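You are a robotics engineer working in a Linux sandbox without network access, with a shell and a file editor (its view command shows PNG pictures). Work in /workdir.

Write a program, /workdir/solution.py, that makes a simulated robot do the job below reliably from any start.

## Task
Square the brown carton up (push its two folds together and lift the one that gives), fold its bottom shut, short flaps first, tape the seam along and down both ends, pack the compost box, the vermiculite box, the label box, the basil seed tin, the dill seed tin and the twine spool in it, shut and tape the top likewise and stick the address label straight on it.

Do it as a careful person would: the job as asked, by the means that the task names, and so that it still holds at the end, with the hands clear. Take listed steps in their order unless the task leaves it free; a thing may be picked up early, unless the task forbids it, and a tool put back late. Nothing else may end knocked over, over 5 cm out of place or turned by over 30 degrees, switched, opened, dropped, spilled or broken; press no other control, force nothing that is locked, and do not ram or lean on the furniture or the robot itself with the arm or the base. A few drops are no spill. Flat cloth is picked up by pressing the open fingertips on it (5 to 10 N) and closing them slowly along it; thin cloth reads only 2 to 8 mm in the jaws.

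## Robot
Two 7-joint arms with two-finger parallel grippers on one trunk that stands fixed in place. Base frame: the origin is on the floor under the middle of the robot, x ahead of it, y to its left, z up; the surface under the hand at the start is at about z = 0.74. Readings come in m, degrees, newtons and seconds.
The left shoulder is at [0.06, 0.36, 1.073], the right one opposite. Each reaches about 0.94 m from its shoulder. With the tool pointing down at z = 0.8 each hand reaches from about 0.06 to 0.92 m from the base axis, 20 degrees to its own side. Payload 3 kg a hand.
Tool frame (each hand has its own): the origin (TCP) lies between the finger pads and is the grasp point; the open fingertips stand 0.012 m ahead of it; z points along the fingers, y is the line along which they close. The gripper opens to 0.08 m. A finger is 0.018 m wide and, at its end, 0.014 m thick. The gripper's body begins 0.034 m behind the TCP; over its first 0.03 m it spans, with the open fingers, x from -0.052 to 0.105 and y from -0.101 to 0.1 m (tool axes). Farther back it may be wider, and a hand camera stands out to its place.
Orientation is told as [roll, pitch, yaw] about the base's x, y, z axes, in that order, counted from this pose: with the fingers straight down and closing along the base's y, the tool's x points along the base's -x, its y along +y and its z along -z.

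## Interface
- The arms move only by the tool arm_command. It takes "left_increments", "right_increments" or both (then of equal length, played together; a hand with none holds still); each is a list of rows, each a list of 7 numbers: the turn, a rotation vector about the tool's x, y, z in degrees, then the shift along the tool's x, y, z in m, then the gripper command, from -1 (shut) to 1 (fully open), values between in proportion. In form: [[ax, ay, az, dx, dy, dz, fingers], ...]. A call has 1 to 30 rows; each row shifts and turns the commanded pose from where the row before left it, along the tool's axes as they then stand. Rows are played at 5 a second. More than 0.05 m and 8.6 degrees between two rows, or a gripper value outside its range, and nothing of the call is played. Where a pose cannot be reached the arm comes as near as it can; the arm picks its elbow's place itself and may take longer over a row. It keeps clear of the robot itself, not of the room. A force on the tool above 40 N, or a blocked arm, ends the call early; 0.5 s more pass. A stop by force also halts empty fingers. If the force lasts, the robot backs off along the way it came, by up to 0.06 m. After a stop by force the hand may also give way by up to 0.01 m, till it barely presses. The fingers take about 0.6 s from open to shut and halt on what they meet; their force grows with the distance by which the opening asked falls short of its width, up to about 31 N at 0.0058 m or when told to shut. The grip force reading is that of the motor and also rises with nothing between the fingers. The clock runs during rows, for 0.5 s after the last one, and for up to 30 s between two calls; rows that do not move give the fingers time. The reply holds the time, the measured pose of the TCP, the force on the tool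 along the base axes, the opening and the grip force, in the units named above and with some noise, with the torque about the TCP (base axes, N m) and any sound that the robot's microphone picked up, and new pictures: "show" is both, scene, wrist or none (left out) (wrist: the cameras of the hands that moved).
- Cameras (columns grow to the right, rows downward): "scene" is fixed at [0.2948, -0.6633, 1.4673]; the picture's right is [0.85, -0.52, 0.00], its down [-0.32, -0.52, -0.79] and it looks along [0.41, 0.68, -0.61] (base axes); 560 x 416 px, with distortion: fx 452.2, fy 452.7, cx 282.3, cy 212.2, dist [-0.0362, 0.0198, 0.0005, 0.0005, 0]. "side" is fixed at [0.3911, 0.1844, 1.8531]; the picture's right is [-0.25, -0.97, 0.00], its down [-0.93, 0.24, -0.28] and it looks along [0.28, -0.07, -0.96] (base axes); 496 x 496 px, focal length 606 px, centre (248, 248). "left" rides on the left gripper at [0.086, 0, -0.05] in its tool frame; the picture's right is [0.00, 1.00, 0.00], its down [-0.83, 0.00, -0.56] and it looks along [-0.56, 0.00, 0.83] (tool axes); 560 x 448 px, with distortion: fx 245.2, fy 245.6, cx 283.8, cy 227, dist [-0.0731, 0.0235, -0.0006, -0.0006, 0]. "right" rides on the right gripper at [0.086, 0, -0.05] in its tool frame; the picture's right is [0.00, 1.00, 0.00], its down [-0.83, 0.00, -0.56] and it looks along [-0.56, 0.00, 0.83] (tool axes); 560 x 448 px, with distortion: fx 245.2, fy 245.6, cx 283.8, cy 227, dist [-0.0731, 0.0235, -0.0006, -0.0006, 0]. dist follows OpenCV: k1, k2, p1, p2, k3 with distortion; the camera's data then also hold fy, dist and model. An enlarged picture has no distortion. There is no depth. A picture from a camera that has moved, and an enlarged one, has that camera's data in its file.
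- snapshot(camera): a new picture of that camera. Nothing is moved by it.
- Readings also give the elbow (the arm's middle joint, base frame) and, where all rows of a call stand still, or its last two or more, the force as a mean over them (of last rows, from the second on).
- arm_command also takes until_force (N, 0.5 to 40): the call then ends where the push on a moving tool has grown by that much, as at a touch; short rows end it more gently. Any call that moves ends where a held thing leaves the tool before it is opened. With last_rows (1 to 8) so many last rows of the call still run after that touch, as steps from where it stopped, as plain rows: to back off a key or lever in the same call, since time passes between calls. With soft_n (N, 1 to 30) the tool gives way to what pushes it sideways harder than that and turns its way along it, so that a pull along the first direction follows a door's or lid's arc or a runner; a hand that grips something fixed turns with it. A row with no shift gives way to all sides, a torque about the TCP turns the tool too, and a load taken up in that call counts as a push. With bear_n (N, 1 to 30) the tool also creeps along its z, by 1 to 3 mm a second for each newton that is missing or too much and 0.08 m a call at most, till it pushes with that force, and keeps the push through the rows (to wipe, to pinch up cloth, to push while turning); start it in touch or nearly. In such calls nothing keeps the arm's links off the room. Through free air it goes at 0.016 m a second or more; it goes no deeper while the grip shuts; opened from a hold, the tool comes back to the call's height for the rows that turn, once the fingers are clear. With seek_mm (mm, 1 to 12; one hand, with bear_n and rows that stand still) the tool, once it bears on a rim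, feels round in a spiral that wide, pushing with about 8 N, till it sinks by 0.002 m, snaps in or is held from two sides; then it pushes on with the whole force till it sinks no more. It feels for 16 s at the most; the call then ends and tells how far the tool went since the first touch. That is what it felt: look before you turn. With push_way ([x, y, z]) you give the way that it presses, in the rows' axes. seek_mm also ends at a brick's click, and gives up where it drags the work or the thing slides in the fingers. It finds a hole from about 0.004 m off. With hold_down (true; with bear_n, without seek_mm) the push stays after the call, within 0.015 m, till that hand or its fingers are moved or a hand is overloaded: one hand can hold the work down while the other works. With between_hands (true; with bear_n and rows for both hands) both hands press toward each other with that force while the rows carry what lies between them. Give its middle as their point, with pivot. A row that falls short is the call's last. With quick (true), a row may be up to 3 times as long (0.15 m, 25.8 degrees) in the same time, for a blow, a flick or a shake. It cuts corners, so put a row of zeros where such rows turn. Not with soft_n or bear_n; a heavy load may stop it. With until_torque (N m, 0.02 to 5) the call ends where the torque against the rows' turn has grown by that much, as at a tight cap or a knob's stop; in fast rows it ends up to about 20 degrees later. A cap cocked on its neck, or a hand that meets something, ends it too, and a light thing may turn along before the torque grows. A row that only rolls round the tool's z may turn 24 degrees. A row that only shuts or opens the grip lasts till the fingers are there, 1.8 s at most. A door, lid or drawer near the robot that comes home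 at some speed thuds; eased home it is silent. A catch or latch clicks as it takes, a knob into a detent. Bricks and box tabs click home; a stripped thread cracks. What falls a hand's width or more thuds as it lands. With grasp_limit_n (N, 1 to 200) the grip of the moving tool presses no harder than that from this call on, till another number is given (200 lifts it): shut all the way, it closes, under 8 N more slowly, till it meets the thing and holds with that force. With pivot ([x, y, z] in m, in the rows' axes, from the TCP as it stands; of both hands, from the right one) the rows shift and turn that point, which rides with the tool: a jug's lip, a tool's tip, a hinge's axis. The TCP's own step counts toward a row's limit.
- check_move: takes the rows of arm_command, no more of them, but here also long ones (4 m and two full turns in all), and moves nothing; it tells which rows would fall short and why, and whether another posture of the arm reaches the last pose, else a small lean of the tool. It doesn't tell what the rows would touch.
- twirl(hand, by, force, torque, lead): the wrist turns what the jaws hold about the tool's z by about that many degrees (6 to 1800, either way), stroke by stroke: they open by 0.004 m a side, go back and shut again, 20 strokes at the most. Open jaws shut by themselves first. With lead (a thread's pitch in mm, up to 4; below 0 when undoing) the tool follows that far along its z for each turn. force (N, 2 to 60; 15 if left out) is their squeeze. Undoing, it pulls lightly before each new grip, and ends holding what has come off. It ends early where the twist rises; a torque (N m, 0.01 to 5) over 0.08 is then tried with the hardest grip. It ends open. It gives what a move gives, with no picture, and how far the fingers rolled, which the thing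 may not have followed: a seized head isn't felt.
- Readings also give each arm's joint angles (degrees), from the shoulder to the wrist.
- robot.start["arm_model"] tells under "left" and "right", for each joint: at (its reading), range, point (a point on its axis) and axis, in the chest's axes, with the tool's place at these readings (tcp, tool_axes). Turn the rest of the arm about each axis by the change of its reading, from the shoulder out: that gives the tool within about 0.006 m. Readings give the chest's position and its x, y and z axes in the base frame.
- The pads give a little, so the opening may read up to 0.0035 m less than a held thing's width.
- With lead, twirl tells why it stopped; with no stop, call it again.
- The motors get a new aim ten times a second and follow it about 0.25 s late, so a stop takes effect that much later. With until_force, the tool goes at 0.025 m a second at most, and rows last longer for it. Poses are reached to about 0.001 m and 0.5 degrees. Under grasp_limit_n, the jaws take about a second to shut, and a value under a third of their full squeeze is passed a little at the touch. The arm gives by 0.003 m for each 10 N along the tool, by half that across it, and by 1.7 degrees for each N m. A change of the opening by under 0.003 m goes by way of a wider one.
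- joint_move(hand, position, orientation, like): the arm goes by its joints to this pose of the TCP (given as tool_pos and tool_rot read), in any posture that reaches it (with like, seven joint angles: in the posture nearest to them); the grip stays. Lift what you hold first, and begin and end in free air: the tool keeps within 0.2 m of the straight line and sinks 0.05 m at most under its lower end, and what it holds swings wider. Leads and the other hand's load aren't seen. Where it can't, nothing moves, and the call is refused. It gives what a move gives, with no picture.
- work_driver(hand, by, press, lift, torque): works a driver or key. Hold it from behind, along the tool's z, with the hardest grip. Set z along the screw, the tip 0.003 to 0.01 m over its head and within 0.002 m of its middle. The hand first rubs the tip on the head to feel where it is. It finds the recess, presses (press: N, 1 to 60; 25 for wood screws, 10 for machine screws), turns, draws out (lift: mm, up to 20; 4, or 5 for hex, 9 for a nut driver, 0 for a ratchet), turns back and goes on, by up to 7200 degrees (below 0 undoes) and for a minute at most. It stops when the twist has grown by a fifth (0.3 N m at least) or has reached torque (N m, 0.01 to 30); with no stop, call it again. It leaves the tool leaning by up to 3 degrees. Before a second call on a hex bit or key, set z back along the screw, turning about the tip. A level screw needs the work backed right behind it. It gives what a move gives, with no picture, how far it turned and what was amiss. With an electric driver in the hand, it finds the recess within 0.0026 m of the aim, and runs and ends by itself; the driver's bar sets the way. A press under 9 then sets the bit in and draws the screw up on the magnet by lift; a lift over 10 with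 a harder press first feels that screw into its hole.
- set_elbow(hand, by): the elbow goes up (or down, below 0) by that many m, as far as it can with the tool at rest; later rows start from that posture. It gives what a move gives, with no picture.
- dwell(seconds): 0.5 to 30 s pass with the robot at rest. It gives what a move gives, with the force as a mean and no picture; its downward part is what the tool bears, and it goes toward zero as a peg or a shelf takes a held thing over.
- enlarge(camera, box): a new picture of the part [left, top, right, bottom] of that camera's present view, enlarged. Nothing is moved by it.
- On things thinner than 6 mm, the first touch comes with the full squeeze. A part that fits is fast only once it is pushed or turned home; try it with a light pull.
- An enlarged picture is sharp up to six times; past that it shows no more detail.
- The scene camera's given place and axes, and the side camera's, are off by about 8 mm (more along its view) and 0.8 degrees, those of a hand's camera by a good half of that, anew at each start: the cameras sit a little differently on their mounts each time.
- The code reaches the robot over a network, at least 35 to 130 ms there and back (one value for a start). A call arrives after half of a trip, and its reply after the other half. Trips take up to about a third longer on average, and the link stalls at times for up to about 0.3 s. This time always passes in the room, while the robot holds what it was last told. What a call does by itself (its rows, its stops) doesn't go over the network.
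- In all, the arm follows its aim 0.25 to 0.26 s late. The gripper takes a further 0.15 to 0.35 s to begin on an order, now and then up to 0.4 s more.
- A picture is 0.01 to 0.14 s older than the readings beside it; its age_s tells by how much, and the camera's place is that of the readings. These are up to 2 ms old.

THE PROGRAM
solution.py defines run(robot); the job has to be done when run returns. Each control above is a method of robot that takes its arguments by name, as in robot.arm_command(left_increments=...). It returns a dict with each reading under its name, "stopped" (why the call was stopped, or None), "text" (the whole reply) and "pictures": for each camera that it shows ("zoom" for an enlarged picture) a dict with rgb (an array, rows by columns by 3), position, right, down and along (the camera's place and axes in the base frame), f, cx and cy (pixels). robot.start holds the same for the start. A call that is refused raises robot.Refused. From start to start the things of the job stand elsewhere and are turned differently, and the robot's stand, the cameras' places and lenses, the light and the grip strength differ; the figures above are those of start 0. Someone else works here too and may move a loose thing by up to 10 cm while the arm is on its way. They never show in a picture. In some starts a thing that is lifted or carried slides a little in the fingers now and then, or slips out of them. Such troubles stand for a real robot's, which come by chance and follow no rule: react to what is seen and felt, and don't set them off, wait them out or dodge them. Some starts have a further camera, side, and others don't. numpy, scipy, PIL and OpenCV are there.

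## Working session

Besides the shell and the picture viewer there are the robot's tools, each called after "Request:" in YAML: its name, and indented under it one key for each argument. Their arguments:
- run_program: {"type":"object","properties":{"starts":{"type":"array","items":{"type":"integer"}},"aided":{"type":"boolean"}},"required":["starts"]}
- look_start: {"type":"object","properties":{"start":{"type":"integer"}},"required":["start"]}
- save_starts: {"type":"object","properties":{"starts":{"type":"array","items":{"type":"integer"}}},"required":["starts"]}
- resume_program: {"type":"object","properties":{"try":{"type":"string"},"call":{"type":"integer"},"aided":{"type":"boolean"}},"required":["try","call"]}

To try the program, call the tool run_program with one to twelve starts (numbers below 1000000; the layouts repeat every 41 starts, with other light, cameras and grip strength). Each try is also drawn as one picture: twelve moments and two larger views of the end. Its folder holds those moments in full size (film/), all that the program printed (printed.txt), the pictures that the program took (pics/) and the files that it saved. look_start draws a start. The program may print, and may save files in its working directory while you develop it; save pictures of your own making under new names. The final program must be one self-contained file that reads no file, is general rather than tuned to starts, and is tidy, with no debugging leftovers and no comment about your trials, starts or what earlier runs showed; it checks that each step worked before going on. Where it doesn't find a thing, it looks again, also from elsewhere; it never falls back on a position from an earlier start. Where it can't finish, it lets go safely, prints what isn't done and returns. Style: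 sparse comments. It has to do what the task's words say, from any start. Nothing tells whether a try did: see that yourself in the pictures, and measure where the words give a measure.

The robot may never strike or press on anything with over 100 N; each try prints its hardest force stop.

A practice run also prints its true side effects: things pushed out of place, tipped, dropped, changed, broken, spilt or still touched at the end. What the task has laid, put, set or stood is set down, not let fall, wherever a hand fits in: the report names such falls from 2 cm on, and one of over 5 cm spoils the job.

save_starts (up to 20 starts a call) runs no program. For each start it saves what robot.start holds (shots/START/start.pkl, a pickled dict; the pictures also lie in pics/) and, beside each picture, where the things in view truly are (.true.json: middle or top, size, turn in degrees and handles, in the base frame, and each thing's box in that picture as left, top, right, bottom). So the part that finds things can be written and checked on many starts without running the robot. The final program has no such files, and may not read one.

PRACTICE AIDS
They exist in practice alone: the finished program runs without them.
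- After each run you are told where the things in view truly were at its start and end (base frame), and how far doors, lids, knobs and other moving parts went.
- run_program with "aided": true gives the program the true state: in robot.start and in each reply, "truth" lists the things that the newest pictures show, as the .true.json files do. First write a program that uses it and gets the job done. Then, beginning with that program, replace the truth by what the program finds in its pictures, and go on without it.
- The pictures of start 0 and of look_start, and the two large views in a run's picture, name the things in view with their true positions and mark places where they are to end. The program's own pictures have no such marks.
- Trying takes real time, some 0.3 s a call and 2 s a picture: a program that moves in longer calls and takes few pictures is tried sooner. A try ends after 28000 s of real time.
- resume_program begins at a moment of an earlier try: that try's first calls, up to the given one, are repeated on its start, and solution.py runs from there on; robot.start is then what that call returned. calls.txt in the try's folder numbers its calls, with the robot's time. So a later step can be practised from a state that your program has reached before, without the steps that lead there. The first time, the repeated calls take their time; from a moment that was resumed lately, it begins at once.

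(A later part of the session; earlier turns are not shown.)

```bash
cd /workdir; ls; ls src tools; wc -l src/*
```

```text
exp.py
lib0.py
log.txt
pics
runs
shots
solution.py
src
start0
tmp
tools
src:
a_geom.py
b_arm.py
c_see.py
d_things.py
e_plan.py
f_job.py
z_dev.py

tools:
aik.py
arm2.py
build.py
cam.py
ed.py
exp.py
fol.py
kin.py
lg.sh
mall.sh
mklay.py
mock.py
mont.py
ov.py
plan.py
pv.py
summ.py
sv.py
tp.sh
tr.sh
vt.py
   73 src/a_geom.py
  357 src/b_arm.py
  324 src/c_see.py
  117 src/d_things.py
  126 src/e_plan.py
  899 src/f_job.py
   90 src/z_dev.py
 1986 total
```

```bash
cd /workdir; cat src/a_geom.py src/b_arm.py
```

```text
"""Squares, folds, tapes, packs and labels the brown carton."""
import contextlib
import itertools
import math
from collections import namedtuple

import cv2
import numpy as np
from scipy.ndimage import map_coordinates
from scipy.optimize import least_squares
from scipy.spatial import ConvexHull
from scipy.spatial.transform import Rotation

X, Y, Z = np.eye(3)
HANDS = ('left', 'right')
SIDE = {'left': 1, 'right': -1}
OTHER = {'left': 'right', 'right': 'left'}
TABLE = 0.74


class Failed(Exception):
    pass


def vec(*a):
    return np.array(a, float)


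def unit(v):
    v = np.asarray(v, float)
    return v / (np.linalg.norm(v, axis=-1, keepdims=True) + 1e-12)


def dist(a, b=0):
    return float(np.linalg.norm(np.asarray(a) - b))


def cos(a):
    return math.cos(math.radians(a))


def sin(a):
    return math.sin(math.radians(a))


def heading(a):
    return vec(cos(a), sin(a), 0)


def bearing(v):
    return math.degrees(math.atan2(v[1], v[0]))


def wrap(a, period=360):
    return (a + period / 2) % period - period / 2


def level(p, z):
    return vec(p[0], p[1], z)


def turn(axis, a):
    return Rotation.from_rotvec(unit(axis) * math.radians(a)).as_matrix()


def angle_about(a, b, axis):
    return np.degrees(np.arctan2((np.cross(a, b) * axis).sum(-1), (a * b).sum(-1)))


def frame(z, x):
    z = unit(z)
    x = unit(x - z * (x @ z))
    return np.column_stack([x, np.cross(z, x), z])


# ---------------------------------------------------------------- the arms

DOWN = np.diag([-1.0, 1.0, -1.0])
CHEST = vec(0, 0, 1.073)
SHOULDER = {h: vec(0.06, 0.36 * SIDE[h], 1.073) for h in HANDS}
JOINT_MIN = vec(-164, -99, -164, 6, -164, -33, -209)
JOINT_MAX = vec(164, 99, 164, 174, 164, 179, 119)
CAMERA = vec(0.086, 0, -0.05)
CAMERA_AXES = vec((0, -0.827, -0.5623), (1, 0, 0), (0, -0.5623, 0.827))
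TIP = 0.012
OPEN, SHUT = 0.08, 0.0


def leaning(out, angle):
    """Fingers down, the hand leaning toward out, its camera on that side."""
    return frame(-Z * cos(angle) - out * sin(angle), out)


def home(hand, outward):
    """A pose at which the upper arm can stand upright and turn freely, and that posture."""
    place = level(SHOULDER[hand] + 0.55 * heading(outward * SIDE[hand]), 1.08)
    return (place, leaning(SIDE[hand] * Y, 0)), vec(-outward, 0, 0, 117, 0, 63, -90 - outward)


def inner_tip_at(point, R, gap=None):
    return point - R @ vec(-0.009, 0, TIP), R, gap


def outer_tip_at(point, R, gap=None):
    return point - R @ vec(0.009, 0, TIP), R, gap


def shifted(pose, by):
    return (pose[0] + by, *pose[1:])


def looking(eye, target, right):
    along = unit(target - eye)
    right = unit(right - along * (right @ along))
    u, _, v = np.linalg.svd(np.column_stack([right, np.cross(along, right), along]) @ CAMERA_AXES.T)
    return eye - u @ v @ CAMERA, u @ v


def margins(q):
    margin = np.minimum(q - JOINT_MIN, JOINT_MAX - q)
    margin[:, 3] = np.minimum(margin[:, 3] * 1.5, q[:, 3] - 35)
    return margin.min(1)


def twisted(q):
    return (q[:, 2] / 60) ** 2 + (q[:, 4] / 60) ** 2


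def postures(hand, p, R):
    """Joint angles that reach a pose, one set for each step of the last joint, with their margins to the limits."""
    m = -SIDE[hand]
    q7 = np.arange(-205, 118, 3.0)
    c, s = np.cos(np.radians(m * q7))[:, None], np.sin(np.radians(m * q7))[:, None]
    x, y, z = R.T
    axis6, offset6 = s * x + c * y, s * y - c * x
    wrist = p - 0.207 * z - 0.088 * offset6 - SHOULDER[hand]
    d, e = np.linalg.norm(wrist, axis=-1), unit(wrist)
    upper, fore = math.hypot(0.316, 0.0825), math.hypot(0.384, 0.0825)
    found = []
    with np.errstate(invalid='ignore'):
        at_wrist = np.arccos((fore ** 2 + d * d - upper ** 2) / (2 * fore * d)) + math.atan(0.0825 / 0.384)
        at_shoulder = np.arccos((upper ** 2 + d * d - fore ** 2) / (2 * upper * d)) + math.atan(0.0825 / 0.316)
        ez, ex = e @ z, (e * offset6).sum(-1)
        for branch in (1, -1):
            bend = (np.arctan2(ex, ez) + branch * np.arccos(np.cos(at_wrist) / np.hypot(ez, ex)))[:, None]
            axis5 = np.cos(bend) * z + np.sin(bend) * offset6
            up = -unit(axis5 - e * (axis5 * e).sum(-1, keepdims=True))
            axis3 = np.cos(at_shoulder)[:, None] * e + np.sin(at_shoulder)[:, None] * up
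            axis4 = np.cross(up, e)
            q1, q2 = np.degrees(np.arctan2(axis3[:, 1], axis3[:, 0])), np.degrees(np.arccos(axis3[:, 2]))
            q3, q6 = angle_about(unit(np.cross(Z, axis3)), axis4, axis3), angle_about(axis5, z, axis6)
            rest = [angle_about(axis3, axis5, axis4), m * angle_about(axis4, axis6, axis5), (q6 + 90) % 360 - 90, q7]
            found += [np.stack([m * q1, q2, m * q3, *rest], -1),
                      np.stack([m * (q1 % 360 - 180), -q2, m * (q3 % 360 - 180), *rest], -1)]
    q = np.vstack(found)
    q = q[margins(q) > 0]
    return q, margins(q)


def natural(hand, p, R):
    """The least twisted posture at a pose, and its margin."""
    q, margin = postures(hand, p, R)
    if not len(q):
        return None, -1
    i = np.argmin((20 / (margin + 2)) ** 2 + twisted(q))
    return q[i], margin[i]


def between(poses, step=0.03, sweep=6):
    out = [poses[0][:2]]
    for (p, R, *_), (q, Q, *_) in zip(poses, poses[1:]):
        spin = Rotation.from_matrix(Q @ R.T).as_rotvec()
        n = max(1, math.ceil(max(dist(p, q) / step, math.degrees(dist(spin)) / sweep) - 1e-6))
        out += [(p + (q - p) * t, Rotation.from_rotvec(spin * t).as_matrix() @ R) for t in np.arange(1, n + 1) / n]
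    return out


def kinematics(model, q):
    """The tool's places, axes and Jacobians at many postures."""
    R, t, points, axes = np.tile(np.eye(3), (len(q), 1, 1)), CHEST, [], []
    for angle, at, point, axis in zip(q.T, model['at'], np.array(model['point']), unit(model['axis'])):
        points.append(R @ point + t)
        axes.append(R @ axis)
        R = R @ Rotation.from_rotvec(np.outer(np.radians(angle - at), axis)).as_matrix()
        t = points[-1] - R @ point
    tcp = R @ model['tcp'] + t
    return tcp, R @ np.transpose(model['tool_axes']), np.dstack([np.cross(axes, tcp - points), axes]).transpose(1, 2, 0)


def followed(model, q, poses):
    """The arm follows poses with the least joint motion: where that takes these postures, and their least margins."""
    least = np.full(len(q), 90.0)
    for p, R, *_ in poses:
        for _ in range(2):
            tcp, axes, jacobian = kinematics(model, q)
            miss = np.c_[p - tcp, Rotation.from_matrix(R @ axes.transpose(0, 2, 1)).as_rotvec()]
            q = q + np.degrees(np.linalg.pinv(jacobian) @ miss[..., None])[..., 0]
        least = np.minimum(least, margins(q))
    return q, least


def route(model, hand, start, approach, work, elbow):
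    """The cost and the chain of postures to one that gets through the work; elbow: the upper arm's least outward lean."""
    q, cost, history = np.array([start], float), np.zeros(1), []
    for p, R in approach:
        before, (q, margin) = q, postures(hand, p, R)
        if not len(q):
            return np.inf, None
        jump = np.abs(q[:, None] - before).max(-1)
        total = cost + (jump / 15) ** 2 + (jump / 25) ** 6
        cost = total.min(1) + 0.3 * (20 / (margin + 2)) ** 2
        history.append((q, total.argmin(1)))
    kept = np.where(np.abs(q[:, None] - q).max(-1) < 10, followed(model, q, work)[1], np.inf).min(1)
    cost += 4 * (20 / (np.maximum(kept, 0) + 2)) ** 2 - np.minimum(kept, 0) + 5 * twisted(q)
    cost += 5 * np.maximum(0, elbow + q[:, 1] * np.sin(np.radians(q[:, 0]))) * (elbow > 0)
    i, chain = cost.argmin(), []
    for q, back in history[::-1]:
        chain.insert(0, q[i])
        i = back[i]
    return cost.min(), chain


def swing(start, goal, turns=0):
    """Poses on a straight way to the goal, and how far they twist about the fingers."""
    (p0, R0), (p, R) = start[:2], goal[:2]
    axis = np.cross(R0[:, 2], R[:, 2])
    tip = math.degrees(math.atan2(dist(axis), R0[:, 2] @ R[:, 2]))
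    twist = angle_about(turn(axis, tip) @ R0[:, 0], R[:, 0], R[:, 2]) + 360 * turns
    n = max(1, math.ceil(max(dist(p, p0) / 0.045, math.hypot(twist, tip) / 7.9)))
    way = [(p0 + (p - p0) * t, turn(axis, tip * t) @ R0 @ turn(Z, twist * t)) for t in np.arange(1, n + 1) / n]
    way[0] += tuple(goal[2:])
    return way, twist


def windings(hand, q, way):
    """The way with the shortest twists and, if that nears the last joint's end, with a turn more on its highest leg."""
    legs = list(zip(way, way[1:]))
    twists = [swing(*leg)[1] for leg in legs]
    sweep = wrap(bearing(way[-1][0] - SHOULDER[hand]) - bearing(way[0][0] - SHOULDER[hand]))
    roll = q[6] + q[4] * cos(q[5]) - SIDE[hand] * (sweep + sum(twists)) + 45
    free = max(range(len(legs)), key=lambda i: (abs(twists[i]) > 25, min(p[0][2] for p in legs[i])))
    return [[pose for i, leg in enumerate(legs) for pose in swing(*leg, turns * (i == free))[0]]
            for turns in [0] + [np.sign(roll) * SIDE[hand]] * int(abs(roll) > 145)]


class Arms:
    """Moves the hands through poses (place, axes and, if it is to change, the opening) in the base frame."""

    def __init__(self, robot):
        self.robot, self.last, self.models = robot, robot.start, robot.start['arm_model']
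        self.mount = {h: np.zeros(9) for h in HANDS}
        self.opening = {h: OPEN for h in HANDS}
        self.aim = {}
        self.heard = ''
        for hand in HANDS:
            self.resync(hand)

    def place(self, hand):
        return vec(*self.last[hand + '_tool_pos']) - self.mount[hand][6:]

    def axes(self, hand):
        return Rotation.from_euler('xyz', self.last[hand + '_tool_rot'], degrees=True).as_matrix() @ DOWN

    def force(self, hand):
        return vec(*self.last[hand + '_contact_force'])

    def gap(self, hand):
        return self.last[hand + '_finger_gap']

    def joints(self, hand):
        return vec(*self.last[hand + '_joint angles'])

    def resync(self, hand):
        R = self.axes(hand)
        push = R.T @ self.force(hand)
        give = R @ (push * (0.00015, 0.00015, 0.0003)) if dist(push) > 2.5 else 0
        self.aim[hand] = (self.place(hand) - give, R)

    def by(self, hand, *shifts):
        return [shifted(self.aim[hand], s) for s in shifts]

    def rows(self, hand, goal, n):
        p, R = self.aim[hand]
        if len(goal) > 2 and goal[2] is not None:
            self.opening[hand] = goal[2]
        spin = Rotation.from_matrix(R.T @ goal[1]).as_rotvec() / n
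        out = []
        for _ in range(n):
            out.append([*np.degrees(spin), *(R.T @ (goal[0] - p) / n), min(1, self.opening[hand] / 0.04 - 1)])
            R = R @ Rotation.from_rotvec(spin).as_matrix()
        self.aim[hand] = goal[:2]
        return [[float(x) for x in row] for row in out]

    def go(self, ways, step=0.046, sweep=8.1, hold=0, **options):
        """Plays the hands' lists of poses side by side; tells whether an asked-for touch ended it."""
        rows = {h: [] for h in ways}
        for i in range(max(map(len, ways.values()))):
            goals = {h: way[min(i, len(way) - 1)] for h, way in ways.items()}
            n = max(len(between([self.aim[h], goal], step, sweep)) - 1 for h, goal in goals.items())
            for h, goal in goals.items():
                rows[h] += self.rows(h, goal, n)
        for h in ways:
            rows[h] += [[0.0] * 6 + rows[h][-1][6:]] * hold
        self.heard, stopped = '', None
        for i in range(0, max(map(len, rows.values())), 30):
            self.last = self.robot.arm_command(**{h + '_increments': r[i:i + 30] for h, r in rows.items()}, **options)
            self.heard += self.last['text']
            stopped = self.last['stopped']
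            if stopped:
                break
        for h in ways:
            if stopped or 'bear_n' in options or dist(self.place(h), self.aim[h][0]) > 0.004 + 0.0004 * dist(self.force(h)):
                self.resync(h)
        if stopped and 'as was asked' not in stopped:
            raise Failed(stopped.split(';')[0])
        return bool(stopped)

    def move(self, hand, *poses, **options):
        return self.go({hand: list(poses)}, **options)

    def shift(self, hand, *shifts, **options):
        return self.go({hand: self.by(hand, *shifts)}, **options)

    def grip(self, hand, opening, hold=4):
        self.move(hand, (*self.aim[hand], opening), hold=hold)

    def press(self, hand, pose, force, hold, **options):
        """Goes to the pose while bearing straight down with the force."""
        self.move(hand, pose, hold=hold, bear_n=force, push_way=(self.aim[hand][1].T @ -Z).tolist(), **options)

    def touch(self, hand, pose, way, force, step=0.004):
        """Feels along the way for what is expected at the pose; tells how far beyond it that lay (inf: nowhere)."""
        beyond = -np.inf
        for _ in range(4):
            if not self.move(hand, shifted(pose, way), step=step, until_force=force):
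                return np.inf
            before, beyond = beyond, (self.place(hand) - pose[0]) @ unit(way)
            if beyond > -0.004 or beyond - before < 0.0015:
                break
        return beyond

    def wait(self, seconds):
        self.last = self.robot.dwell(seconds=seconds)

    def arrived(self, hand, pose, slack=0.008):
        return (dist(self.place(hand), pose[0]) < slack
                and Rotation.from_matrix(self.axes(hand).T @ pose[1]).magnitude() < 7.5 * slack)

    def steer(self, hand, way, work=(), elbow=0):
        """Follows the way by short joint moves, ending in a posture that suits the work."""
        model, start, reached, routes = self.models[hand], self.aim[hand], 0, []
        for winding in windings(hand, self.joints(hand), [start] + way):
            approach = [start] * 5 + between([start] + winding) + [way[-1][:2]] * 3
            routes.append((*route(model, hand, self.joints(hand), approach, between(way[-1:] + list(work)), elbow), approach))
        _, chain, approach = min(routes, key=lambda r: r[0])
        if not chain:
            raise Failed(f'the {hand} arm cannot reach there')
        for k, pose in enumerate(approach):
            if k + 1 < len(approach):
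                straight = kinematics(model, np.linspace(self.joints(hand), chain[k + 1], 5))[0]
                aside = np.linalg.norm(straight[:, None] - [a[0] for a in approach[reached:k + 2]], axis=-1).min(1).max()
                if aside < 0.03 and np.abs(chain[k + 1] - self.joints(hand)).max() < 55:
                    continue
            if self.joint_move(hand, pose, chain[k]):
                reached = k
        if not self.arrived(hand, way[-1]):
            self.move(hand, *approach[reached:], hold=1)
        if not self.arrived(hand, way[-1]):
            raise Failed(f'the {hand} arm did not get into its posture')
        self.aim[hand] = way[-1][:2]

    def fly(self, ways, work=None, hold=0):
        """Moves through free air; by the joints where the arm would meet a limit on the way or in the work after it."""
        work, easy = work or {}, {}
        for h, way in ways.items():
            for winding in windings(h, self.joints(h), [self.aim[h]] + way):
                q, least = followed(self.models[h], self.joints(h)[None], winding)
                later = followed(self.models[h], q, between(way[-1:] + work.get(h, [])))[1]
                if least[0] > 1 and later[0] > (7 if h in work else 4):
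                    easy.setdefault(h, winding)
        if easy:
            self.go(easy, hold=hold)
        for h in sorted(ways, key=lambda h: h in easy):
            if h not in easy:
                self.steer(h, ways[h], work.get(h, ()))
            elif not self.arrived(h, ways[h][-1]):
                self.steer(h, ways[h][-1:], work.get(h, ()))
            if ways[h][-1][2:] not in ((), (None,), (self.opening[h],)):
                self.grip(h, ways[h][-1][2], 2)

    def travel(self, goals, height, work=None, hold=0):
        """Flies to the goals, crossing the table at the given height."""
        def aloft(hand, p, R):
            out = level(p - SHOULDER[hand], 0)
            least = 0.36 + max(0, 0.2 * R[:, 2] @ unit(out))
            return p if p[2] >= height else level(SHOULDER[hand] + unit(out) * np.clip(dist(out), least, 0.64), height)

        ways = {}
        for h, goal in goals.items():
            p, R = self.aim[h]
            ways[h] = [(p + min(0.06, max(0, height - p[2])) * Z, R), (aloft(h, p, R), R)] if p[2] < height - 0.01 else []
            ways[h] += [(aloft(h, *goal[:2]), *goal[1:]), goal] if goal[0][2] < height else [goal]
        self.fly(ways, work, hold)

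    def joint_move(self, hand, pose, posture):
        angles = Rotation.from_matrix(pose[1] @ DOWN.T).as_euler('xyz', degrees=True)
        try:
            self.last = self.robot.joint_move(hand=hand, position=(pose[0] + self.mount[hand][6:]).tolist(),
                                              orientation=angles.tolist(), like=posture.tolist())
        except self.robot.Refused:
            return False
        self.resync(hand)
        if self.last['stopped']:
            raise Failed(self.last['stopped'].split(';')[0])
        return True

    def unwind(self, hand, outward):
        """Takes an arm that is at home into its home posture."""
        pose, posture = home(hand, outward)
        if abs(self.joints(hand)[1]) > 25:
            self.last = self.robot.set_elbow(hand=hand, by=0.4)
            self.resync(hand)
        if np.abs(self.joints(hand) - posture).max() > 12:
            self.joint_move(hand, shifted(pose, 0.04 * Z), posture)

    def untwist(self, hand):
        """An arm's posture drifts as it works; tells whether it could be set right on the spot."""
        q, posture = self.joints(hand), natural(hand, *self.aim[hand])[0]
        off = np.inf if posture is None else np.abs(q - posture).max()
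        return off < 12 or off < 75 and self.joint_move(hand, self.aim[hand], posture)
```

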